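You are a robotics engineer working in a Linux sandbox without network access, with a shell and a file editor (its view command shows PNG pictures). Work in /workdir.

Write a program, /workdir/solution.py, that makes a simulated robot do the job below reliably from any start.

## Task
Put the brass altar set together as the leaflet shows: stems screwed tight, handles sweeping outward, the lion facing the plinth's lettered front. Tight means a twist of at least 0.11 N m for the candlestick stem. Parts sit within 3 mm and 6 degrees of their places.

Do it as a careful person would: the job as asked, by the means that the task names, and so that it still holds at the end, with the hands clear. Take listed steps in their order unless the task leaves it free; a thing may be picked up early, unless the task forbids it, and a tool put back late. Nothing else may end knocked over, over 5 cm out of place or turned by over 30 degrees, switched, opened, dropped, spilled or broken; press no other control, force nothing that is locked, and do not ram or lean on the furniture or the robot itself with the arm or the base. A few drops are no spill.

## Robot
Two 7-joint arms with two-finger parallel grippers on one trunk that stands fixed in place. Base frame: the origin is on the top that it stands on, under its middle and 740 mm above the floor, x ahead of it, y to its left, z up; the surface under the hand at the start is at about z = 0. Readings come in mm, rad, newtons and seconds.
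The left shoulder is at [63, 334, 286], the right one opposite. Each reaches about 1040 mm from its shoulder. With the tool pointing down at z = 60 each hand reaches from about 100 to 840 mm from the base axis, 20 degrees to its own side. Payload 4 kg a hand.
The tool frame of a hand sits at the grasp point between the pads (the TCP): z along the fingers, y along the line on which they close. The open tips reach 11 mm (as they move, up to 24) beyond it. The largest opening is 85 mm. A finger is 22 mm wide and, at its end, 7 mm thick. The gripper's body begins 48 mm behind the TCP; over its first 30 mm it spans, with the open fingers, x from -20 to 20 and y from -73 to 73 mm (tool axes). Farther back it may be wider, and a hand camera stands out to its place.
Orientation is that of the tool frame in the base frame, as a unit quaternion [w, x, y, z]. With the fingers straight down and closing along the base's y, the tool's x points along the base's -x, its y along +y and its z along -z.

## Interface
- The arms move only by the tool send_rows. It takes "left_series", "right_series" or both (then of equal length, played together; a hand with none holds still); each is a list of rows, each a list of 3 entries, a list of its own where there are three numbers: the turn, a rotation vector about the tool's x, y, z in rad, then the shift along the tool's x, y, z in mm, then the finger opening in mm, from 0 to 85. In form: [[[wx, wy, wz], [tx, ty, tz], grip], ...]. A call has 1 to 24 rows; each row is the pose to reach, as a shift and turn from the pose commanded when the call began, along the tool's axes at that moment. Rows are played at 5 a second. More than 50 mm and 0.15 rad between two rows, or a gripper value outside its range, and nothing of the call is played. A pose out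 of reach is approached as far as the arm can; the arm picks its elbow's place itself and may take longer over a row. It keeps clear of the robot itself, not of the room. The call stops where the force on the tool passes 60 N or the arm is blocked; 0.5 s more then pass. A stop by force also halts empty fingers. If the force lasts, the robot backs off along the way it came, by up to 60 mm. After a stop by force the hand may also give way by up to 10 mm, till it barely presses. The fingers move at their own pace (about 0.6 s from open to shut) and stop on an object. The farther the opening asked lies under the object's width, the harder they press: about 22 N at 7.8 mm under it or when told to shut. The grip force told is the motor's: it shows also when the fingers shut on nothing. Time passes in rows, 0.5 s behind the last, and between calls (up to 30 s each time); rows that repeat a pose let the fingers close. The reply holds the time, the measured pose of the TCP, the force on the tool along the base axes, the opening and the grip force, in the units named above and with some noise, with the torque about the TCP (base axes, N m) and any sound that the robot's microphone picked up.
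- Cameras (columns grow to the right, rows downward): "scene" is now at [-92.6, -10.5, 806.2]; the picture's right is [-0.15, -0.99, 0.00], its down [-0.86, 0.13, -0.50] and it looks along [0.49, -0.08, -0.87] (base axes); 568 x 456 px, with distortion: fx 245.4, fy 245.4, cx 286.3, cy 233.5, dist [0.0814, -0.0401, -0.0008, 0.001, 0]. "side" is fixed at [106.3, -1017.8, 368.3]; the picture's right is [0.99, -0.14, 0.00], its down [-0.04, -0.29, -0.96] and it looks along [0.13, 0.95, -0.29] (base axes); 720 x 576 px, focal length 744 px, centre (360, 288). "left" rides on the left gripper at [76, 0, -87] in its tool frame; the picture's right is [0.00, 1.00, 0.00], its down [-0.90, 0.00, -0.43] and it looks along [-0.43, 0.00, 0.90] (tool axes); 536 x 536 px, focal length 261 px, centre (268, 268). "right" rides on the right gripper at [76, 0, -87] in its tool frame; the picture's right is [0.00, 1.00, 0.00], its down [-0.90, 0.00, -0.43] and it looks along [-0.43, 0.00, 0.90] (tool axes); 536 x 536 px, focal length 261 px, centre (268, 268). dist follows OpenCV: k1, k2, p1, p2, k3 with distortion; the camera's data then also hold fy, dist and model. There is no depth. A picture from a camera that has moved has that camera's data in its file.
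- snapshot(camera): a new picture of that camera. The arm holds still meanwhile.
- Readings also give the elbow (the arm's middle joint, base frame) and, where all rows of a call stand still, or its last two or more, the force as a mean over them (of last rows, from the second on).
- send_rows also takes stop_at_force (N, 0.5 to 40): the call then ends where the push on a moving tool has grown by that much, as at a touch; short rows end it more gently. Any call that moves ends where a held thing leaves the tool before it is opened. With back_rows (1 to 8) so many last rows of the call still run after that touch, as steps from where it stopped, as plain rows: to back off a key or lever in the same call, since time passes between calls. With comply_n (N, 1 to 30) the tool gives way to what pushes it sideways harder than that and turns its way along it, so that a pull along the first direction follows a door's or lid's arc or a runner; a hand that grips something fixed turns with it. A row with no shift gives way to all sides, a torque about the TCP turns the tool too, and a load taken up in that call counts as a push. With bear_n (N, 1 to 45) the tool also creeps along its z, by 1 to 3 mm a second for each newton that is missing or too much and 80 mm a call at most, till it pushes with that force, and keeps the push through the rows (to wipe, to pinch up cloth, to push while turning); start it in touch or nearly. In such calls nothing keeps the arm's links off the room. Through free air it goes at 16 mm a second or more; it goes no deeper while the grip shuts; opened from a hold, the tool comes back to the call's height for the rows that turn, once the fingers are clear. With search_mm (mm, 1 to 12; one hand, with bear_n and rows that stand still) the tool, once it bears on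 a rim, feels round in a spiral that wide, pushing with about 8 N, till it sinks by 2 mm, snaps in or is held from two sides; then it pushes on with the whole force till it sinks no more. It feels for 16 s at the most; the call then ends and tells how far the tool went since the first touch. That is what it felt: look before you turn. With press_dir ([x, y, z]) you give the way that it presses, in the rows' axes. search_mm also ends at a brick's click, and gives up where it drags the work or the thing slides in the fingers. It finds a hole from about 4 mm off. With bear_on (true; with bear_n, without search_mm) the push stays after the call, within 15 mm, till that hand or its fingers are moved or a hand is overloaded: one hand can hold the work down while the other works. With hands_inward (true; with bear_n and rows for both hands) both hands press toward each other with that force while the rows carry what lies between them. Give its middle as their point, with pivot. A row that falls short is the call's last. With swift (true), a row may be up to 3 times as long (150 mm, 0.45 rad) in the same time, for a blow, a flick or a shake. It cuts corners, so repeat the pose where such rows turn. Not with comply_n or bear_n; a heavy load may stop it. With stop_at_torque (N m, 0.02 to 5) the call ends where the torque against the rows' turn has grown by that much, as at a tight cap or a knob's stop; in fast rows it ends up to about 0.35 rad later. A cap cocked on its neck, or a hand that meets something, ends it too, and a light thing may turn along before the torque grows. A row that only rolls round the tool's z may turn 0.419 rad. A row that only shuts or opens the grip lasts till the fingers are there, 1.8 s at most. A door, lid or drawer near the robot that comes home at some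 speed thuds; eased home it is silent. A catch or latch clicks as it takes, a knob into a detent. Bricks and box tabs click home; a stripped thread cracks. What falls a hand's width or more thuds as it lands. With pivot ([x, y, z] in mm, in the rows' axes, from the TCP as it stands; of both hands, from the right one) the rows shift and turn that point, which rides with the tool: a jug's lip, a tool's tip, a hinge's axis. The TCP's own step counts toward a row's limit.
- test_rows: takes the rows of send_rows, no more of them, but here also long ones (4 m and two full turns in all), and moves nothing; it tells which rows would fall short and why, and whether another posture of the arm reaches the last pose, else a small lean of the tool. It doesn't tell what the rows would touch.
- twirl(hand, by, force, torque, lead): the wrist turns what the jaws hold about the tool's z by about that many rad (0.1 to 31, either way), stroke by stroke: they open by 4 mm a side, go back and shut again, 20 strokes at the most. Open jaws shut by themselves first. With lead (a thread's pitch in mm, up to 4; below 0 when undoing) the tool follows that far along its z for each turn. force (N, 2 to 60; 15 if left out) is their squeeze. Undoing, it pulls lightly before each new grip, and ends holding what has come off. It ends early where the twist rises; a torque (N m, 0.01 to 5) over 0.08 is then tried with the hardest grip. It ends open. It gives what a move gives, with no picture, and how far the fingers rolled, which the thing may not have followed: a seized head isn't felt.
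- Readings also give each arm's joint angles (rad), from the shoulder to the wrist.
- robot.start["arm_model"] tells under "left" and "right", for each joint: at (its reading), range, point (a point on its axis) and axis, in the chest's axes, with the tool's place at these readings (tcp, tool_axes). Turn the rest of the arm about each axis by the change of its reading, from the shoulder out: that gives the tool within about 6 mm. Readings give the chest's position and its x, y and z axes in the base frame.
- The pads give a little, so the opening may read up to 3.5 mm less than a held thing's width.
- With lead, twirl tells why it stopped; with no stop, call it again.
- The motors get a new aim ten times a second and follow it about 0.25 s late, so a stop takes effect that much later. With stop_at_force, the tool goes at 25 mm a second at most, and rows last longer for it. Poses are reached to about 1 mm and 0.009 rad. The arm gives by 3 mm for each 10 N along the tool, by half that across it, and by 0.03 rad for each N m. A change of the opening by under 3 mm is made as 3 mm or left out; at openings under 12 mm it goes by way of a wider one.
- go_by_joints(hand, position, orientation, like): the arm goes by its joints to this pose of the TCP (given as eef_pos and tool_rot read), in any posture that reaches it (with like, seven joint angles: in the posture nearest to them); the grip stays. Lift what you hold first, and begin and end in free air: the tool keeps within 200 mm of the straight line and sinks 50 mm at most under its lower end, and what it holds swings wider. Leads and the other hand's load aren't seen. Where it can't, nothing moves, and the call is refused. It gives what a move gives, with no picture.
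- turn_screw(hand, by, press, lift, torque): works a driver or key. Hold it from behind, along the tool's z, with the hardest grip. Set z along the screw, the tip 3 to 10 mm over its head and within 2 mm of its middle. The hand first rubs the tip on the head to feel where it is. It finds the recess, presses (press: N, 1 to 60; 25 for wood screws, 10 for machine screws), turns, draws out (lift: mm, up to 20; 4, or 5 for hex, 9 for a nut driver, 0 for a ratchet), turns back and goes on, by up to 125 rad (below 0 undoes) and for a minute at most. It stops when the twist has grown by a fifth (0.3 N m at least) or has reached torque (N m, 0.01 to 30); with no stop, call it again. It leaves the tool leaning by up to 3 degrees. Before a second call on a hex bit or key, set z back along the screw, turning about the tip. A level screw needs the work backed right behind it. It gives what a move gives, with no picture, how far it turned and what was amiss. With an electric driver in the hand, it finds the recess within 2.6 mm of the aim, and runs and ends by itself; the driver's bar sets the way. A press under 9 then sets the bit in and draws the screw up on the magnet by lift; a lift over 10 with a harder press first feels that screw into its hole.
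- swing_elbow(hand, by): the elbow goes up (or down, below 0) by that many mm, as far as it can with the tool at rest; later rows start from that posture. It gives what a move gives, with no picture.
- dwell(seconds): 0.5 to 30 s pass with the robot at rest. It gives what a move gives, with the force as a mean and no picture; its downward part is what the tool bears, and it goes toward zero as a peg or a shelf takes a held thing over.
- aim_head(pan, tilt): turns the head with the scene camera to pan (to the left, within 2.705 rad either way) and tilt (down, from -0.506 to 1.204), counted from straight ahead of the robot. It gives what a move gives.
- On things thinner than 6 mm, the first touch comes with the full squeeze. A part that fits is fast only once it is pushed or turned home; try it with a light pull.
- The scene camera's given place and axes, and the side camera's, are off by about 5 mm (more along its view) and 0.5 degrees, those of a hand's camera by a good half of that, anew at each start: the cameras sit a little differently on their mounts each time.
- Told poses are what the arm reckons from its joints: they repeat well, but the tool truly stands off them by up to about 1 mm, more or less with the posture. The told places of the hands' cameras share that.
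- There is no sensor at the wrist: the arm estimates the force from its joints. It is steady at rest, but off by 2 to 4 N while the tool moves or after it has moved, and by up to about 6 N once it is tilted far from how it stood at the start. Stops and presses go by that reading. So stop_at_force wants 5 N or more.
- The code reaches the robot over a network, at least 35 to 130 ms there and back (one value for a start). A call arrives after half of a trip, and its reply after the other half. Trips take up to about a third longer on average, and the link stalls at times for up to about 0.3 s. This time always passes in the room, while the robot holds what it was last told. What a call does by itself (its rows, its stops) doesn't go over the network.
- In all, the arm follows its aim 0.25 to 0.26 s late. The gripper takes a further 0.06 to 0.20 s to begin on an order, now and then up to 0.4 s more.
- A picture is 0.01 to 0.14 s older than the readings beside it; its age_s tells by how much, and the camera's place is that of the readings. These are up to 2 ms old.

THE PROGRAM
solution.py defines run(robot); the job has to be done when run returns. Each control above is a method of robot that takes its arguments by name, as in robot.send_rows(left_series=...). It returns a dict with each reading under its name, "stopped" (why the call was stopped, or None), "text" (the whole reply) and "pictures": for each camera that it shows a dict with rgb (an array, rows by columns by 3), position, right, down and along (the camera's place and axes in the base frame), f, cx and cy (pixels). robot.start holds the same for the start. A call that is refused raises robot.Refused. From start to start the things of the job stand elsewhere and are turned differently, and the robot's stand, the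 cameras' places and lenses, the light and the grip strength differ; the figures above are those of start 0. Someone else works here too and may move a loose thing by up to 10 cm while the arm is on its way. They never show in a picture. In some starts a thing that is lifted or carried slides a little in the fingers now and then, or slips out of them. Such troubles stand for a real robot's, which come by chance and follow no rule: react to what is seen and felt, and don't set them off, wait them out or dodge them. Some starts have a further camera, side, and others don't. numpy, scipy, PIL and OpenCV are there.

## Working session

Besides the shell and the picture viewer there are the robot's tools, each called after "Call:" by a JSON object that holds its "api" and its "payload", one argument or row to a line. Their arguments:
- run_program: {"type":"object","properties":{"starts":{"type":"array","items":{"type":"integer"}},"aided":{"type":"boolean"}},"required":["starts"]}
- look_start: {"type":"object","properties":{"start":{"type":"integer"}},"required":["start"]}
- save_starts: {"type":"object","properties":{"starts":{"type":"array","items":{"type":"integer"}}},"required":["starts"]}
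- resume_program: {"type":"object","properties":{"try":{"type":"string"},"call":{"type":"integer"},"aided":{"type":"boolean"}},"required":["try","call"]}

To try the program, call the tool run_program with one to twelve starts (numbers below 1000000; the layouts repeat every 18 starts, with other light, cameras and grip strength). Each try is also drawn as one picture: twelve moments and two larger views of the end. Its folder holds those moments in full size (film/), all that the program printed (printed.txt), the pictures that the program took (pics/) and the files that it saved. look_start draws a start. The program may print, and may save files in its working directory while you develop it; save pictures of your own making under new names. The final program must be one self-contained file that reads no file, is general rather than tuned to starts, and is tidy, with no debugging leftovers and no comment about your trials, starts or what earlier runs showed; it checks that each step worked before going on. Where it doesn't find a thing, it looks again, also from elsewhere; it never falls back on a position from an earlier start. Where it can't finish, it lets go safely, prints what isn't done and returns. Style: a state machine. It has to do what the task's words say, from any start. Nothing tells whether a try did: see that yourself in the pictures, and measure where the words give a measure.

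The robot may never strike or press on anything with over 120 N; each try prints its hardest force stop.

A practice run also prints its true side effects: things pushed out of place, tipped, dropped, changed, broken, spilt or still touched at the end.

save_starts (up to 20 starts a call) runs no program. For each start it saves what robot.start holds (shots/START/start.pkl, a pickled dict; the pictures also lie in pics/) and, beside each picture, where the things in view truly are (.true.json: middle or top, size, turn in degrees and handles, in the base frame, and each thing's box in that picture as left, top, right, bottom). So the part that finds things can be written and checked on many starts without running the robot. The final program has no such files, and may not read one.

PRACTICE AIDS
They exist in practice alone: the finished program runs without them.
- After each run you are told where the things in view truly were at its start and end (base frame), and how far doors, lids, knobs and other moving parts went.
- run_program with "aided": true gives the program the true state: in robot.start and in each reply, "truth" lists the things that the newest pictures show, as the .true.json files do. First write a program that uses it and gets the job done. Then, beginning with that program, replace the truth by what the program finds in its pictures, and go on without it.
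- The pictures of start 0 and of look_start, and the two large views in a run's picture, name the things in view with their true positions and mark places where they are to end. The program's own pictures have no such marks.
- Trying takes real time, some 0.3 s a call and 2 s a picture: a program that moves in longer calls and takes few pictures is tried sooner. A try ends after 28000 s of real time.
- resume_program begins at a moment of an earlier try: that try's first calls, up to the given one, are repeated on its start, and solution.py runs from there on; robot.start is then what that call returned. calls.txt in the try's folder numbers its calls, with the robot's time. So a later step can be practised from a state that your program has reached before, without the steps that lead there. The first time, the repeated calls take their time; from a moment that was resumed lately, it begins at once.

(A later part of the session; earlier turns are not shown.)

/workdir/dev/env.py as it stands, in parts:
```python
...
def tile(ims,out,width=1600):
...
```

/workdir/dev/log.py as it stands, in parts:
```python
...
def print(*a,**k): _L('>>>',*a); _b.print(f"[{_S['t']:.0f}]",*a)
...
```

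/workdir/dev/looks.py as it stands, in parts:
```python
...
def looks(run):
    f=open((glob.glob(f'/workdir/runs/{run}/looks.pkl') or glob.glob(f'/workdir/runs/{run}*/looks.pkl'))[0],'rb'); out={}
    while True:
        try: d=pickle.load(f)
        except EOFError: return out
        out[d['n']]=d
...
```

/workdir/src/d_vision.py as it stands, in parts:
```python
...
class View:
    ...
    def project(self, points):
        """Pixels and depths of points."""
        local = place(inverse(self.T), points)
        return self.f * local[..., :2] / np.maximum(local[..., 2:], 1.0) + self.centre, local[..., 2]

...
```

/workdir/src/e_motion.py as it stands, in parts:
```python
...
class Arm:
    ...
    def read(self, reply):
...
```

Call:
{"api": "run_program", "payload": {
  "starts": [46,47,48,49,50,51,52,53],
  "aided": true
}}

```text
start 46: the program ran to its end; ended at 1536 s after 646 calls; force stops 0; side effects: none; picture: runs/028_start46/film.png
truly, at the start (base frame, mm): altar plinth middle [360.0, -100.0, 31.0], turned -90.0 degrees; brass urn middle [375.0, -563.0, 51.0], turned -3.0 degrees; urn handle middle [219.0, -363.0, 45.0], turned -106.0 degrees; urn handle middle [201.0, -426.0, 45.0], turned -106.0 degrees; lion lid middle [196.0, -82.0, 32.0], turned -21.0 degrees; drip pan middle [320.0, 112.0, 7.0], turned -37.0 degrees; candle socket middle [462.0, -70.0, 16.0], turned -174.0 degrees; drip pan middle [288.0, 366.0, 7.0], turned -157.0 degrees; candle socket middle [156.0, 264.0, 16.0], turned -115.0 degrees; candlestick stem middle [198.0, 52.0, 14.0], turned -124.0 degrees; candlestick stem middle [311.0, -336.0, 14.0], turned 128.0 degrees; gift box leaflet middle [551.0, -480.0, 133.0], turned 90.0 degrees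; red gift box right lid wing middle [595.0, -6.0, 2.0], turned to 0.0 degrees (shut 90.0, open 0.0); red gift box lid flap middle [530.0, -100.0, 2.0], turned to -0.0 degrees (shut 90.0, open 0.0); red gift box lid middle [597.0, -100.0, 2.0], turned to -0.0 degrees (shut 90.0, open 0.0); red gift box right back ear middle [670.0, 7.0, 2.0], turned to 0.0 degrees (shut 90.0, open 0.0)
truly, at the end (base frame, mm): altar plinth middle [359.0, -100.0, 31.0], turned -90.0 degrees; brass urn middle [360.0, -101.0, 65.0], turned -90.0 degrees; urn handle middle [360.0, -45.0, 117.0], turned 88.0 degrees; urn handle middle [359.0, -156.0, 117.0], turned -90.0 degrees; lion lid middle [359.0, -101.0, 140.0], turned -91.0 degrees; drip pan middle [359.0, -211.0, 135.0], turned -25.0 degrees; candle socket middle [360.0, 9.0, 147.0], turned -119.0 degrees; drip pan middle [360.0, 9.0, 135.0], turned -53.0 degrees; candle socket middle [359.0, -211.0, 147.0], turned 6.0 degrees; candlestick stem middle [359.0, -210.0, 97.0], turned 140.0 degrees; candlestick stem middle [360.0, 10.0, 97.0], turned -22.0 degrees
truly, parts that move: red gift box right lid wing turns from 90 (shut) to 0 (open) degrees: 0 at the start, 0 to 0 on the way, 0 at the end; red gift box lid flap turns from 90 (shut) to 0 (open) degrees: -0 at the start, -0 to 0.1 on the way, 0.1 at the end; red gift box lid turns from 90 (shut) to 0 (open) degrees: -0 at the start, -0 to -0 on the way, -0 at the end; red gift box right back ear turns from 90 (shut) to 0 (open) degrees: 0 at the start, 0 to 0 on the way, 0 at the end; red gift box back wall turns from 90 (shut) to 0 (open) degrees: -0 at the start, -0 to -0 on the way, 0 at the end; red gift box left lid wing turns from 90 (shut) to 0 (open) degrees: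 0 at the start, 0 to 0 on the way, 0 at the end; red gift box left back ear turns from 90 (shut) to 0 (open) degrees: 0 at the start, 0 to 0 on the way, 0 at the end
[159] carry: FORCED DROP urn lift
[159] (urn at [ 360. -551.   79.] bottom 28, grasped at t=153)
[275] (handle slid 2)
[377] carry: FORCED DROP lid way
[377] (lid at [327. -97. 193.] bottom 162, grasped at t=368)
[617] carry: FORCED DROP stem way
[617] (stem at [254. -59.  90.] bottom 45, grasped at t=602)
[852] approach: the stem is not where it was
[1192] carry: FORCED DROP pan lift
[1192] (pan at [319. 112.  42.] bottom 35, grasped at t=1185)
[1372] carry: FORCED DROP socket way
[1372] (socket at [427. -44. 124.] bottom 109, grasped at t=1363)
[1436] (socket slid 2)
[1536] the altar set is together
[1536] real time 1788 cpu 247 calls 646

start 47: the program ran to its end; ended at 1718 s after 741 calls; force stops 0; side effects: none; picture: runs/028_start47/film.png
truly, at the start (base frame, mm): altar plinth middle [343.0, 206.0, 31.0], turned -85.0 degrees; brass urn middle [370.0, -36.0, 51.0], turned -76.0 degrees; urn handle middle [189.0, -1.0, 45.0], turned -127.0 degrees; urn handle middle [151.0, -53.0, 45.0], turned -127.0 degrees; lion lid middle [116.0, -160.0, 32.0], turned -60.0 degrees; drip pan middle [192.0, 150.0, 7.0], turned -110.0 degrees; candle socket middle [135.0, 266.0, 16.0], turned 172.0 degrees; drip pan middle [252.0, 524.0, 7.0], turned 143.0 degrees; candle socket middle [410.0, 428.0, 16.0], turned 142.0 degrees; candlestick stem middle [338.0, 476.0, 14.0], turned -76.0 degrees; candlestick stem middle [359.0, -197.0, 14.0], turned -162.0 degrees; altar set leaflet middle [576.0, 578.0, 133.0], turned -94.0 degrees; gift box leaflet middle [551.0, -180.0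, 133.0], turned 90.0 degrees; handle stand middle [170.0, -27.0, 10.0], turned -127.0 degrees; red gift box right lid wing middle [595.0, 294.0, 2.0], turned to 0.0 degrees (shut 90.0, open 0.0); baked mooncake middle [750.0, 435.0, 16.0], turned 90.0 degrees
truly, at the end (base frame, mm): altar plinth middle [342.0, 207.0, 31.0], turned -85.0 degrees; brass urn middle [342.0, 207.0, 65.0], turned -85.0 degrees; urn handle middle [346.0, 151.0, 117.0], turned -85.0 degrees; urn handle middle [337.0, 262.0, 117.0], turned 95.0 degrees; lion lid middle [342.0, 207.0, 140.0], turned -85.0 degrees; drip pan middle [351.0, 98.0, 135.0], turned 21.0 degrees; candle socket middle [351.0, 97.0, 147.0], turned 41.0 degrees; drip pan middle [333.0, 316.0, 135.0], turned 87.0 degrees; candle socket middle [333.0, 316.0, 147.0], turned 91.0 degrees; candlestick stem middle [333.0, 316.0, 97.0], turned -96.0 degrees; candlestick stem middle [351.0, 97.0, 97.0], turned -168.0 degrees; pink banded bamboo tube middle [320.0, -675.0, 9.0], turned -90.0 degrees; red banded bamboo tube middle [335.0, -723.0, 9.0], turned -90.0 degrees; orange banded bamboo tube middle [335.0, -627.0, 9.0], turned -90.0 degrees
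truly, parts that move: red gift box right lid wing turns from 90 (shut) to 0 (open) degrees: 0 at the start, 0 to 0 on the way, 0 at the end; red gift box left lid wing turns from 90 (shut) to 0 (open) degrees: 0 at the start, 0 to 0 on the way, 0 at the end; red gift box right back ear turns from 90 (shut) to 0 (open) degrees: 0 at the start, 0 to 0 on the way, 0 at the end; red gift box lid flap turns from 90 (shut) to 0 (open) degrees: -0 at the start, -0 to -0 on the way, -0 at the end; red gift box lid turns from 90 (shut) to 0 (open) degrees: -0 at the start, -0 to -0 on the way, -0 at the end; red gift box left back ear turns from 90 (shut) to 0 (open) degrees: 0 at the start, 0 to 0 on the way, 0 at the end; red gift box back wall turns from 90 (shut) to 0 (open) degrees: -0 at the start, -0 to -0 on the way, -0 at the end
[170] carry: FORCED DROP urn lift
[170] (urn at [339. -29.  95.] bottom 44, grasped at t=165)
[229] (urn slid 3)
[376] carry: FORCED DROP lid way
[376] (lid at [254.  34.  71.] bottom 39, grasped at t=364)
[524] (stem slid 3)
[608] carry: FORCED DROP stem lift
[608] (stem at [ 360. -439.   73.] bottom 28, grasped at t=602)
[656] grasp: the right hand was stopped: stopped in row 6 (right hand): the held thing left the tool; the commanded pose is now the measured one
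[656] (stem at [ 358. -464.   69.] bottom 24, grasped at t=654)
[975] (stem slid 2)
[1147] carry: FORCED DROP pan hover
[1147] (pan at [350.  96. 180.] bottom 173, grasped at t=1136)
[1245] no pan found; looking again
[1406] carry: FORCED DROP socket lift
[1406] (socket at [410. 427.  44.] bottom 28, grasped at t=1400)
[1466] grasp: the fingers shut at 22.3 mm on the socket
[1718] the altar set is together
[1718] real time 1797 cpu 240 calls 741

start 48: the program ran to its end; ended at 576 s after 241 calls; force stops 0; side effects: none; picture: runs/028_start48/film.png
truly, at the start (base frame, mm): altar plinth middle [354.0, -198.0, 31.0], turned -90.0 degrees; brass urn middle [373.0, -464.0, 51.0], turned -72.0 degrees; urn handle middle [212.0, -535.0, 45.0], turned -71.0 degrees; urn handle middle [233.0, -596.0, 45.0], turned -71.0 degrees; lion lid middle [262.0, -400.0, 32.0], turned 172.0 degrees; drip pan middle [206.0, -241.0, 7.0], turned 92.0 degrees; candle socket middle [108.0, 44.0, 16.0], turned 80.0 degrees; drip pan middle [459.0, -112.0, 7.0], turned -18.0 degrees; candle socket middle [239.0, -65.0, 16.0], turned 8.0 degrees; candlestick stem middle [371.0, 57.0, 14.0], turned 36.0 degrees; candlestick stem middle [300.0, -596.0, 45.0], turned -93.0 degrees; gift box leaflet middle [551.0, -580.0, 133.0], turned 90.0 degrees; handle stand middle [223.0, -566.0, 10.0], turned -71.0 degrees; red gift box right lid wing middle [595.0, -106.0, 2.0], turned to 0.0 degrees (shut 90.0, open 0.0); red gift box lid flap middle [530.0, -200.0, 2.0], turned to -0.0 degrees (shut 90.0, open 0.0); altar set leaflet middle [568.0, 177.0, 133.0], turned -92.0 degrees
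truly, at the end (base frame, mm): altar plinth middle [354.0, -198.0, 31.0], turned -90.0 degrees; brass urn middle [588.0, -361.0, 40.0], turned 178.0 degrees; urn handle middle [212.0, -535.0, 45.0], turned -71.0 degrees; urn handle middle [233.0, -596.0, 45.0], turned -71.0 degrees; lion lid middle [262.0, -400.0, 32.0], turned 172.0 degrees; drip pan middle [206.0, -241.0, 7.0], turned 92.0 degrees; candle socket middle [108.0, 44.0, 16.0], turned 80.0 degrees; drip pan middle [459.0, -112.0, 7.0], turned -18.0 degrees; candle socket middle [239.0, -65.0, 16.0], turned 8.0 degrees; candlestick stem middle [371.0, 57.0, 14.0], turned 36.0 degrees; candlestick stem middle [300.0, -596.0, 45.0], turned -93.0 degrees; handle stand middle [223.0, -566.0, 10.0], turned -71.0 degrees
truly, parts that move: red gift box right lid wing turns from 90 (shut) to 0 (open) degrees: 0 at the start, 0 to 0 on the way, 0 at the end; red gift box lid flap turns from 90 (shut) to 0 (open) degrees: -0 at the start, -0 to -0 on the way, -0 at the end; red gift box lid turns from 90 (shut) to 0 (open) degrees: -0 at the start, -0 to -0 on the way, 0 at the end; red gift box right back ear turns from 90 (shut) to 0 (open) degrees: 0 at the start, 0 to 0 on the way, 0 at the end; red gift box left lid wing turns from 90 (shut) to 0 (open) degrees: 0 at the start, 0 to 0 on the way, 0 at the end; red gift box back wall turns from 90 (shut) to 0 (open) degrees: -0 at the start, -0 to -0 on the way, 0 at the end; red gift box left back ear turns from 90 (shut) to 0 (open) degrees: 0 at the start, 0 to 0 on the way, 0 at the end
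[165] carry: FORCED DROP urn way
[165] (urn at [ 384. -208.  108.] bottom 57, grasped at t=153)
[210] choose: no way to take the urn
[260] choose: no way to take the urn
[294] choose: no way to take the urn
[337] choose: no way to take the urn
[371] choose: no way to take the urn
[415] choose: no way to take the urn
[448] choose: no way to take the urn
[491] choose: no way to take the urn
[524] choose: no way to take the urn
[567] choose: no way to take the urn
[576] not in place: urn, handle, handle, lid, stem, stem, pan, pan, socket, socket
[576] real time 513 cpu 43 calls 241

start 49: the program ran to its end; ended at 3454 s after 1429 calls; force stops 0; side effects: none; picture: runs/028_start49/film.png
truly, at the start (base frame, mm): altar plinth middle [381.0, 213.0, 31.0], turned -94.0 degrees; brass urn middle [379.0, -72.0, 51.0], turned 96.0 degrees; urn handle middle [248.0, -43.0, 45.0], turned -61.0 degrees; urn handle middle [280.0, -100.0, 45.0], turned -61.0 degrees; lion lid middle [260.0, 58.0, 32.0], turned -68.0 degrees; drip pan middle [134.0, 465.0, 7.0], turned -92.0 degrees; candle socket middle [206.0, 129.0, 16.0], turned 81.0 degrees; drip pan middle [317.0, 570.0, 7.0], turned -45.0 degrees; candle socket middle [339.0, 408.0, 16.0], turned 6.0 degrees; candlestick stem middle [158.0, 304.0, 14.0], turned 94.0 degrees; candlestick stem middle [299.0, -215.0, 45.0], turned -55.0 degrees; altar set leaflet middle [589.0, 556.0, 133.0], turned -85.0 degrees; red gift box right lid wing middle [595.0, 294.0, 2.0], turned to 0.0 degrees (shut 90.0, open 0.0); red gift box right back ear middle [670.0, 307.0, 2.0], turned to 0.0 degrees (shut 90.0, open 0.0); baked mooncake middle [750.0, 435.0, 16.0], turned 90.0 degrees; handle stand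 middle [264.0, -72.0, 10.0], turned -61.0 degrees
truly, at the end (base frame, mm): altar plinth middle [382.0, 213.0, 31.0], turned -94.0 degrees; brass urn middle [382.0, 214.0, 65.0], turned -94.0 degrees; urn handle middle [386.0, 269.0, 117.0], turned 86.0 degrees; urn handle middle [378.0, 158.0, 117.0], turned -94.0 degrees; lion lid middle [382.0, 214.0, 140.0], turned -94.0 degrees; drip pan middle [374.0, 103.0, 135.0], turned -6.0 degrees; candle socket middle [374.0, 103.0, 147.0], turned 88.0 degrees; drip pan middle [390.0, 323.0, 135.0], turned -19.0 degrees; candle socket middle [382.0, 334.0, 147.0], turned -86.0 degrees; candlestick stem middle [390.0, 323.0, 97.0], turned 161.0 degrees; candlestick stem middle [374.0, 103.0, 97.0], turned -9.0 degrees; pink banded bamboo tube middle [320.0, -675.0, 9.0], turned -90.0 degrees; red banded bamboo tube middle [335.0, -723.0, 9.0], turned -90.0 degrees; orange banded bamboo tube middle [335.0, -627.0, 9.0], turned -90.0 degrees
truly, parts that move: red gift box right lid wing turns from 90 (shut) to 0 (open) degrees: 0 at the start, 0 to 0 on the way, 0 at the end; red gift box right back ear turns from 90 (shut) to 0 (open) degrees: 0 at the start, 0 to 0 on the way, 0 at the end; red gift box lid flap turns from 90 (shut) to 0 (open) degrees: -0 at the start, -0 to -0 on the way, -0 at the end; red gift box lid turns from 90 (shut) to 0 (open) degrees: -0 at the start, -0 to -0 on the way, -0 at the end; red gift box left lid wing turns from 90 (shut) to 0 (open) degrees: 0 at the start, 0 to 0 on the way, 0 at the end; red gift box left back ear turns from 90 (shut) to 0 (open) degrees: 0 at the start, 0 to 0 on the way, 0 at the end; red gift box back wall turns from 90 (shut) to 0 (open) degrees: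 -0 at the start, -0 to -0 on the way, -0 at the end
[171] carry: FORCED DROP urn hover
[171] (urn at [382. 213. 106.] bottom 55, grasped at t=157)
[243] (urn slid 34)
[257] (urn slid 71)
[271] release: the left hand was stopped: out of reach
[495] carry: FORCED DROP lid way
[495] (lid at [284. 187. 107.] bottom 75, grasped at t=486)
[550] (lid slid 2)
[600] carry: FORCED DROP stem lift
[600] (stem at [ 299. -215.   73.] bottom 28, grasped at t=594)
[824] grasp: the stem can't be set down as it is held
[824] (stem at [159. 304.  40.] bottom 26, grasped at t=822)
[1232] carry: FORCED DROP pan lift
[1232] (pan at [305. 556.  34.] bottom 28, grasped at t=1226)
[1382] grasp: the fingers shut at 22.3 mm on the socket
[1451] carry: FORCED DROP socket hover
[1451] (socket at [391. 323. 191.] bottom 175, grasped at t=1440)
[1546] no socket found; looking again
[1652] approach: the socket is not where it was
[1722] approach: the socket is not where it was
[1775] approach: the socket is not where it was
[1830] approach: the socket is not where it was
[1883] approach: the socket is not where it was
[1953] grasp: the fingers shut at 20.9 mm on the socket
[2009] approach: the socket is not where it was
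[2068] approach: the socket is not where it was
[2122] approach: the socket is not where it was
[2180] approach: the socket is not where it was
[2203] no socket found; looking again
[2299] approach: the socket is not where it was
[2324] no socket found; looking again
[2431] approach: the socket is not where it was
[2500] approach: the socket is not where it was
[2521] no socket found; looking again
[2615] approach: the socket is not where it was
[2672] approach: the socket is not where it was
[2696] no socket found; looking again
[2801] approach: the socket is not where it was
[2859] approach: the socket is not where it was
[2883] no socket found; looking again
[2969] approach: the socket is not where it was
[2988] no socket found; looking again
[3101] approach: the socket is not where it was
[3158] approach: the socket is not where it was
[3184] no socket found; looking again
[3270] approach: the socket is not where it was
[3294] no socket found; looking again
[3390] approach: the socket is not where it was
[3417] no socket found; looking again
[3454] not in place: socket
[3454] real time 3434 cpu 688 calls 1429

start 50: the program ran to its end; ended at 1772 s after 721 calls; force stops 0; side effects: br pan1 on the floor; picture: runs/028_start50/film.png
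truly, at the start (base frame, mm): altar plinth middle [360.0, -150.0, 31.0], turned -90.0 degrees; brass urn middle [375.0, -386.0, 51.0], turned -72.0 degrees; urn handle middle [219.0, -519.0, 45.0], turned -71.0 degrees; urn handle middle [240.0, -580.0, 45.0], turned -71.0 degrees; lion lid middle [206.0, -420.0, 32.0], turned 153.0 degrees; drip pan middle [228.0, -248.0, 7.0], turned 52.0 degrees; candle socket middle [110.0, 169.0, 16.0], turned 154.0 degrees; drip pan middle [174.0, -111.0, 7.0], turned 59.0 degrees; candle socket middle [420.0, 48.0, 16.0], turned 6.0 degrees; candlestick stem middle [254.0, 82.0, 14.0], turned -125.0 degrees; candlestick stem middle [393.0, -523.0, 14.0], turned -89.0 degrees; red gift box lid flap middle [530.0, -150.0, 2.0], turned to -0.0 degrees (shut 90.0, open 0.0); red gift box right lid wing middle [595.0, -56.0, 2.0], turned to 0.0 degrees (shut 90.0, open 0.0); teal banded bamboo tube middle [335.0, -929.0, 9.0], turned -90.0 degrees; altar set leaflet middle [557.0, 210.0, 133.0], turned -88.0 degrees; red gift box lid middle [597.0, -150.0, 2.0], turned to -0.0 degrees (shut 90.0, open 0.0)
truly, at the end (base frame, mm): altar plinth middle [360.0, -150.0, 31.0], turned -90.0 degrees; brass urn middle [360.0, -149.0, 65.0], turned -90.0 degrees; urn handle middle [360.0, -206.0, 117.0], turned -90.0 degrees; urn handle middle [360.0, -93.0, 117.0], turned 90.0 degrees; lion lid middle [360.0, -149.0, 140.0], turned -90.0 degrees; drip pan middle [361.0, -40.0, 135.0], turned 82.0 degrees; candle socket middle [110.0, 169.0, 16.0], turned 154.0 degrees; drip pan middle [258.0, 181.0, -733.0], turned 170.0 degrees; candle socket middle [420.0, 48.0, 16.0], turned 6.0 degrees; candlestick stem middle [360.0, -260.0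, 97.0], turned 50.0 degrees; candlestick stem middle [360.0, -40.0, 97.0], turned 17.0 degrees; handle stand middle [230.0, -550.0, 10.0], turned -71.0 degrees
truly, parts that move: red gift box lid flap turns from 90 (shut) to 0 (open) degrees: -0 at the start, -0 to -0 on the way, -0 at the end; red gift box right lid wing turns from 90 (shut) to 0 (open) degrees: 0 at the start, 0 to 0 on the way, 0 at the end; red gift box lid turns from 90 (shut) to 0 (open) degrees: -0 at the start, -0 to -0 on the way, -0 at the end; red gift box left lid wing turns from 90 (shut) to 0 (open) degrees: 0 at the start, 0 to 0 on the way, 0 at the end; red gift box back wall turns from 90 (shut) to 0 (open) degrees: -0 at the start, -0 to -0 on the way, -0 at the end; red gift box left back ear turns from 90 (shut) to 0 (open) degrees: 0 at the start, 0 to 0 on the way, 0 at the end; red gift box right back ear turns from 90 (shut) to 0 (open) degrees: 0 at the start, 0 to 0 on the way, 0 at the end
[161] carry: FORCED DROP urn way
[161] (urn at [ 266. -318.   98.] bottom 46, grasped at t=153)
[230] (urn slid 2)
[230] grasp: the urn has slipped
[230] (urn at [ 262. -430.   66.] bottom 21, grasped at t=228)
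[244] (urn slid 7)
[304] (urn slid 2)
[525] carry: FORCED DROP lid way
[525] (lid at [ 237. -261.   70.] bottom 38, grasped at t=515)
[738] carry: FORCED DROP stem way
[738] (stem at [ 251. -188.   81.] bottom 36, grasped at t=725)
[1234] carry: FORCED DROP pan hover
[1234] (pan at [361. -39. 181.] bottom 174, grasped at t=1222)
[1331] no pan found; looking again
[1460] no pan found; looking again
[1488] no pan found; looking again
[1531] no pan found; looking again
[1565] no pan found; looking again
[1609] no pan found; looking again
[1642] no pan found; looking again
[1686] no pan found; looking again
[1720] no pan found; looking again
[1764] no pan found; looking again
[1772] not in place: pan, socket, socket
[1772] real time 1839 cpu 254 calls 721

start 51: the program ran to its end; ended at 3128 s after 1232 calls; force stops 0; side effects: none; picture: runs/028_start51/film.png
truly, at the start (base frame, mm): altar plinth middle [360.0, 200.0, 31.0], turned -90.0 degrees; brass urn middle [139.0, 64.0, 51.0], turned 61.0 degrees; urn handle middle [298.0, -75.0, 45.0], turned -105.0 degrees; urn handle middle [281.0, -137.0, 45.0], turned -105.0 degrees; lion lid middle [465.0, 169.0, 32.0], turned -149.0 degrees; drip pan middle [395.0, 664.0, 7.0], turned 130.0 degrees; candle socket middle [250.0, 130.0, 16.0], turned -5.0 degrees; drip pan middle [240.0, 467.0, 7.0], turned 138.0 degrees; candle socket middle [216.0, 263.0, 16.0], turned -13.0 degrees; candlestick stem middle [400.0, 446.0, 45.0], turned -103.0 degrees; candlestick stem middle [414.0, -45.0, 45.0], turned -73.0 degrees; altar set leaflet middle [564.0, 567.0, 133.0], turned -89.0 degrees; red gift box right lid wing middle [595.0, 294.0, 2.0], turned to 0.0 degrees (shut 90.0, open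 0.0); handle stand middle [290.0, -107.0, 10.0], turned -105.0 degrees; gift box leaflet middle [551.0, -180.0, 133.0], turned 90.0 degrees; red gift box lid flap middle [530.0, 200.0, 2.0], turned to -0.0 degrees (shut 90.0, open 0.0)
truly, at the end (base frame, mm): altar plinth middle [360.0, 200.0, 31.0], turned -90.0 degrees; brass urn middle [359.0, 199.0, 65.0], turned -90.0 degrees; urn handle middle [360.0, 144.0, 117.0], turned -90.0 degrees; urn handle middle [359.0, 255.0, 117.0], turned 90.0 degrees; lion lid middle [359.0, 200.0, 140.0], turned -90.0 degrees; drip pan middle [359.0, 90.0, 135.0], turned 39.0 degrees; candle socket middle [347.0, 310.0, 149.0], turned 73.0 degrees; drip pan middle [358.0, 310.0, 137.0], turned 63.0 degrees; candle socket middle [359.0, 90.0, 147.0], turned 1.0 degrees; candlestick stem middle [360.0, 310.0, 97.0], turned -98.0 degrees; candlestick stem middle [360.0, 90.0, 97.0], turned -25.0 degrees; pink banded bamboo tube middle [320.0, -675.0, 9.0], turned -90.0 degrees; red banded bamboo tube middle [335.0, -723.0, 9.0], turned -90.0 degrees; orange banded bamboo tube middle [335.0, -627.0, 9.0], turned -91.0 degrees
truly, parts that move: red gift box right lid wing turns from 90 (shut) to 0 (open) degrees: 0 at the start, 0 to 0 on the way, 0 at the end; red gift box lid flap turns from 90 (shut) to 0 (open) degrees: -0 at the start, -0 to -0 on the way, -0 at the end; red gift box right back ear turns from 90 (shut) to 0 (open) degrees: 0 at the start, 0 to 0 on the way, 0 at the end; red gift box lid turns from 90 (shut) to 0 (open) degrees: -0 at the start, -0 to -0 on the way, -0 at the end; red gift box left lid wing turns from 90 (shut) to 0 (open) degrees: 0 at the start, 0 to 0 on the way, 0 at the end; red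 gift box back wall turns from 90 (shut) to 0 (open) degrees: -0 at the start, -0 to -0 on the way, -0 at the end; red gift box left back ear turns from 90 (shut) to 0 (open) degrees: 0 at the start, 0 to 0 on the way, 0 at the end
[182] carry: FORCED DROP urn hover
[182] (urn at [360. 200. 105.] bottom 54, grasped at t=169)
[415] carry: FORCED DROP lid lift
[415] (lid at [462. 170.  91.] bottom 60, grasped at t=408)
[552] carry: FORCED DROP stem lift
[552] (stem at [397. 434.  73.] bottom 28, grasped at t=546)
[937] carry: FORCED DROP pan lift
[937] (pan at [410. 652.  34.] bottom 28, grasped at t=929)
[1108] carry: FORCED DROP socket hover
[1108] (socket at [360. 310. 189.] bottom 174, grasped at t=1096)
[1246] approach: the socket is not where it was
[1274] choose: no way to take the socket
[1381] approach: the socket is not where it was
[1449] approach: the socket is not where it was
[1511] approach: the socket is not where it was
[1530] no socket found; looking again
[1622] approach: the socket is not where it was
[1680] approach: the socket is not where it was
[1731] approach: the socket is not where it was
[1800] approach: the socket is not where it was
[1857] approach: the socket is not where it was
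[1875] no socket found; looking again
[1986] approach: the socket is not where it was
[2041] approach: the socket is not where it was
[2059] no socket found; looking again
[2162] approach: the socket is not where it was
[2216] approach: the socket is not where it was
[2239] no socket found; looking again
[2351] approach: the socket is not where it was
[2415] approach: the socket is not where it was
[2448] no socket found; looking again
[2544] approach: the socket is not where it was
[2586] no socket found; looking again
[2692] approach: the socket is not where it was
[2750] approach: the socket is not where it was
[2769] no socket found; looking again
[2863] approach: the socket is not where it was
[2888] no socket found; looking again
[3005] approach: the socket is not where it was
[3064] approach: the socket is not where it was
[3088] no socket found; looking again
[3128] not in place: socket
[3128] real time 3076 cpu 642 calls 1232

start 52: the program ran to its end; ended at 549 s after 228 calls; force stops 0; side effects: none; picture: runs/028_start52/film.png
truly, at the start (base frame, mm): altar plinth middle [292.0, 59.0, 31.0], turned -89.0 degrees; brass urn middle [108.0, -140.0, 51.0], turned 108.0 degrees; urn handle middle [330.0, -182.0, 45.0], turned -107.0 degrees; urn handle middle [311.0, -244.0, 45.0], turned -107.0 degrees; lion lid middle [222.0, -413.0, 32.0], turned -94.0 degrees; drip pan middle [410.0, 87.0, 7.0], turned -10.0 degrees; candle socket middle [37.0, 221.0, 16.0], turned -119.0 degrees; drip pan middle [296.0, 422.0, 7.0], turned 110.0 degrees; candle socket middle [304.0, 343.0, 16.0], turned 130.0 degrees; candlestick stem middle [164.0, 262.0, 14.0], turned -100.0 degrees; candlestick stem middle [292.0, -346.0, 45.0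], turned -113.0 degrees; red gift box lid flap middle [480.0, 50.0, 2.0], turned to -0.0 degrees (shut 90.0, open 0.0); red gift box right lid wing middle [545.0, 144.0, 2.0], turned to 0.0 degrees (shut 90.0, open 0.0); red gift box lid middle [547.0, 50.0, 2.0], turned to -0.0 degrees (shut 90.0, open 0.0); gift box leaflet middle [501.0, -330.0, 133.0], turned 90.0 degrees; red gift box right back ear middle [620.0, 157.0, 2.0], turned to 0.0 degrees (shut 90.0, open 0.0)
truly, at the end (base frame, mm): altar plinth middle [292.0, 59.0, 31.0], turned -89.0 degrees; brass urn middle [125.0, -170.0, 42.0], turned 161.0 degrees; urn handle middle [330.0, -182.0, 45.0], turned -107.0 degrees; urn handle middle [311.0, -244.0, 45.0], turned -107.0 degrees; lion lid middle [222.0, -413.0, 32.0], turned -94.0 degrees; drip pan middle [410.0, 87.0, 7.0], turned -10.0 degrees; candle socket middle [37.0, 221.0, 16.0], turned -119.0 degrees; drip pan middle [296.0, 422.0, 7.0], turned 110.0 degrees; candle socket middle [304.0, 343.0, 16.0], turned 130.0 degrees; candlestick stem middle [164.0, 262.0, 14.0], turned -100.0 degrees; candlestick stem middle [292.0, -346.0, 45.0], turned -113.0 degrees; teal banded bamboo tube middle [285.0, -729.0, 9.0], turned -90.0 degrees; orange banded bamboo tube middle [285.0, -777.0, 9.0], turned -90.0 degrees; pink banded bamboo tube middle [270.0, -825.0, 9.0], turned -90.0 degrees
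truly, parts that move: red gift box lid flap turns from 90 (shut) to 0 (open) degrees: -0 at the start, -0 to -0 on the way, -0 at the end; red gift box right lid wing turns from 90 (shut) to 0 (open) degrees: 0 at the start, 0 to 0 on the way, 0 at the end; red gift box lid turns from 90 (shut) to 0 (open) degrees: -0 at the start, -0 to -0 on the way, -0 at the end; red gift box right back ear turns from 90 (shut) to 0 (open) degrees: 0 at the start, 0 to 0 on the way, 0 at the end; red gift box left lid wing turns from 90 (shut) to 0 (open) degrees: 0 at the start, 0 to 0 on the way, 0 at the end; red gift box left back ear turns from 90 (shut) to 0 (open) degrees: 0 at the start, 0 to 0 on the way, 0 at the end
[154] (urn slid 13)
[162] carry: FORCED DROP urn way
[162] (urn at [183. -59. 106.] bottom 55, grasped at t=152)
[184] choose: no way to take the urn
[235] choose: no way to take the urn
[268] choose: no way to take the urn
[311] choose: no way to take the urn
[344] choose: no way to take the urn
[387] choose: no way to take the urn
[420] choose: no way to take the urn
[464] choose: no way to take the urn
[497] choose: no way to take the urn
[540] choose: no way to take the urn
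[548] not in place: urn, handle, handle, lid, stem, stem, pan, pan, socket, socket
[548] real time 503 cpu 44 calls 228

start 53: the program ran to its end; ended at 610 s after 251 calls; force stops 0; side effects: none; picture: runs/028_start53/film.png
truly, at the start (base frame, mm): altar plinth middle [360.0, 200.0, 31.0], turned -90.0 degrees; brass urn middle [373.0, -35.0, 51.0], turned -73.0 degrees; urn handle middle [206.0, -65.0, 45.0], turned -89.0 degrees; urn handle middle [207.0, -130.0, 45.0], turned -89.0 degrees; lion lid middle [234.0, 66.0, 32.0], turned -58.0 degrees; drip pan middle [209.0, 327.0, 7.0], turned 74.0 degrees; candle socket middle [183.0, 434.0, 16.0], turned 121.0 degrees; drip pan middle [358.0, 565.0, 7.0], turned 84.0 degrees; candle socket middle [215.0, 524.0, 16.0], turned 126.0 degrees; candlestick stem middle [326.0, 426.0, 14.0], turned -5.0 degrees; candlestick stem middle [347.0, -170.0, 45.0], turned -101.0 degrees; altar set leaflet middle [560.0, 573.0, 133.0], turned -94.0 degrees; red gift box right lid wing middle [595.0, 294.0, 2.0], turned to 0.0 degrees (shut 90.0, open 0.0); baked mooncake middle [750.0, 435.0, 16.0], turned 90.0 degrees; red gift box lid flap middle [530.0, 200.0, 2.0], turned to -0.0 degrees (shut 90.0, open 0.0); red gift box right back ear middle [670.0, 307.0, 2.0], turned to 0.0 degrees (shut 90.0, open 0.0)
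truly, at the end (base frame, mm): altar plinth middle [360.0, 200.0, 31.0], turned -90.0 degrees; brass urn middle [225.0, 159.0, 42.0], turned -119.0 degrees; urn handle middle [206.0, -65.0, 45.0], turned -89.0 degrees; urn handle middle [207.0, -130.0, 45.0], turned -89.0 degrees; lion lid middle [234.0, 66.0, 32.0], turned -58.0 degrees; drip pan middle [209.0, 327.0, 7.0], turned 74.0 degrees; candle socket middle [183.0, 434.0, 16.0], turned 121.0 degrees; drip pan middle [358.0, 565.0, 7.0], turned 84.0 degrees; candle socket middle [215.0, 524.0, 16.0], turned 126.0 degrees; candlestick stem middle [326.0, 426.0, 14.0], turned -5.0 degrees; candlestick stem middle [347.0, -170.0, 45.0], turned -101.0 degrees; pink banded bamboo tube middle [320.0, -675.0, 9.0], turned -90.0 degrees; red banded bamboo tube middle [335.0, -723.0, 9.0], turned -90.0 degrees; orange banded bamboo tube middle [335.0, -627.0, 9.0], turned -90.0 degrees
truly, parts that move: red gift box right lid wing turns from 90 (shut) to 0 (open) degrees: 0 at the start, 0 to 0 on the way, 0 at the end; red gift box lid flap turns from 90 (shut) to 0 (open) degrees: -0 at the start, -0 to -0 on the way, -0 at the end; red gift box right back ear turns from 90 (shut) to 0 (open) degrees: 0 at the start, 0 to 0 on the way, 0 at the end; red gift box left lid wing turns from 90 (shut) to 0 (open) degrees: 0 at the start, 0 to 0 on the way, 0 at the end; red gift box lid turns from 90 (shut) to 0 (open) degrees: -0 at the start, -0 to -0 on the way, -0 at the end; red gift box left back ear turns from 90 (shut) to 0 (open) degrees: 0 at the start, 0 to 0 on the way, 0 at the end; red gift box back wall turns from 90 (shut) to 0 (open) degrees: -0 at the start, -0 to -0 on the way, -0 at the end
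[161] approach: the urn is not where it was
[218] carry: FORCED DROP urn way
[218] (urn at [350. 144. 136.] bottom 85, grasped at t=208)
[244] choose: no way to take the urn
[290] choose: no way to take the urn
[324] choose: no way to take the urn
[368] choose: no way to take the urn
[402] choose: no way to take the urn
[446] choose: no way to take the urn
[480] choose: no way to take the urn
[523] choose: no way to take the urn
[557] choose: no way to take the urn
[601] choose: no way to take the urn
[610] not in place: urn, handle, handle, lid, stem, stem, pan, pan, socket, socket
[610] real time 526 cpu 50 calls 251
```

```bash
cd /workdir && ls runs | tail -9 | tr '\n' ' ' && for f in runs/01[5-8]_*/printed.txt runs/02[58]_*/printed.txt; do grep -H -A1 "left the tool\|has slipped" $f | grep -v "^--" | sed -E 's/runs\/0//; s/\/printed.txt.//; s/_start/:/; s/the (left|right) hand was stopped: stopped in row [0-9]+ \((left|right) hand\): the held thing//; s/; the commanded.*//' | paste - - | cut -c1-150; done | head -40
```

```text
027_start36 028_start46 028_start47 028_start48 028_start49 028_start50 028_start51 028_start52 028_start53 15:15   stop: stopped in row 11 (left hand): the held thing left the tool	15:15carry:  left the tool
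15:15== recover t=157 call=63	
16:1[143] grasp:  left the tool	16:1[992] the altar set is together
18:22[405] carry:  left the tool	18:22[405] (lid at [ 377. -409.  231.] bottom 199, grasped at t=395)
18:22[722] grasp:  left the tool	18:22[722] (stem at [180. 210.  72.] bottom 27, grasped at t=720)
18:24[617] grasp:  left the tool	18:24[617] (handle at [ 240. -181.   30.] bottom 23, grasped at t=616)
18:26[166] grasp:  left the tool	18:26[166] (urn at [ 153. -126.   78.] bottom 27, grasped at t=164)
18:26[229] grasp:  left the tool	18:26[229] (urn at [ 212. -225.   64.] bottom 19, grasped at t=228)
18:26[1851] carry:  left the tool	18:26[1851] (handle at [ 211. -240.   26.] bottom 19, grasped at t=1848)
18:28[1128] carry:  left the tool	18:28[1128] (socket at [442.  38. 126.] bottom 114, grasped at t=1122)
18:28[1180] put_back: the socket has slipped	18:28[1180] (socket at [348. 262.  54.] bottom 42, grasped at t=1178)
18:30[960] grasp: the socket has slipped	18:30[960] (socket at [107.  45.  41.] bottom 26, grasped at t=958)
25:43[441] grasp: the handle has slipped	25:43[441] (handle at [ 147. -112.   31.] bottom 24, grasped at t=439)
25:43[529] carry:  left the tool	25:43[529] (handle at [ 375. -299.   64.] bottom 29, grasped at t=512)
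28:47[656] grasp:  left the tool	28:47[656] (stem at [ 358. -464.   69.] bottom 24, grasped at t=654)
28:50[230] grasp: the urn has slipped	28:50[230] (urn at [ 262. -430.   66.] bottom 21, grasped at t=228)
```

```bash
cd /workdir && for s in 48 52 53; do grep -m2 -o "('urn', \[[^]]*\], [0-9]*)" runs/028_start$s/log.txt | tail -1; done; cat > /tmp/t.py <<'EOF'
from dev.looks import *
ims=[]
for s in (48,52,53):
    L=looks(f'028_start{s}'); ns=[n for n in L if L[n]['state']=='examine'][-3:]
    t=[t for n in ns for t in L[n]['truth'] if t['name']=='brass urn']; print(s,ns,t and (t[0]['centre'],t[0]['tilt'],t[0]['yaw']))
    ims.append(cv2.imdecode(L[ns[1]]['png'],1)[...,::-1])
for s in (49,51):
    L=looks(f'028_start{s}'); n0=max(n for n in L if L[n]['state']=='grasp' and L[n]['part'][0]=='socket' and n<(200 if s==49 else 999)); 
    ns=[n for n in L if L[n]['state']=='examine' and any(t['name']=='candle socket' and t['centre'][2]>100 and min(abs(t['centre'][0]-382),abs(t['centre'][0]-347))<1.5 for t in L[n]['truth'])][:3]; print(s,ns)
    for n in ns[:2]:
        v,th,_=mk(L[n]); t=[t for t in L[n]['truth'] if t['name']=='candle socket' and t['centre'][2]>100 and min(abs(t['centre'][0]-382),abs(t['centre'][0]-347))<1.5][0]; print(t['centre'],t['tilt'])
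        x,y=v.project(np.array(t['centre']))[0].astype(int); im=cv2.imdecode(L[n]['png'],1)[max(y-70,0):y+70,max(x-70,0):x+70,::-1]; ims.append(cv2.resize(im,(400,400),interpolation=cv2.INTER_CUBIC))
tile(ims,'v/a.png',1640)
EOF
python3 - <<'EOF'
exec(open('/tmp/t.py').read())
EOF
```

```text
('urn', [584.0, -358.0, 45.0], 113)
('urn', [126.0, -171.0, 42.0], 108)
('urn', [317.0, -45.0, 51.0], 0)
48 [22, 23, 24] ([588.0, -361.0, 40.0], 82, 178.0)
52 [19, 20, 21] ([125.0, -170.0, 42.0], 108, 161.0)
53 [24, 25, 26] ([225.0, 159.0, 42.0], 108, -119.0)
49 [162, 163, 164]
[382.0, 334.0, 147.0] 0
[382.0, 334.0, 147.0] 0
51 [116, 117, 118]
[347.0, 310.0, 149.0] 44
[347.0, 310.0, 149.0] 44
```

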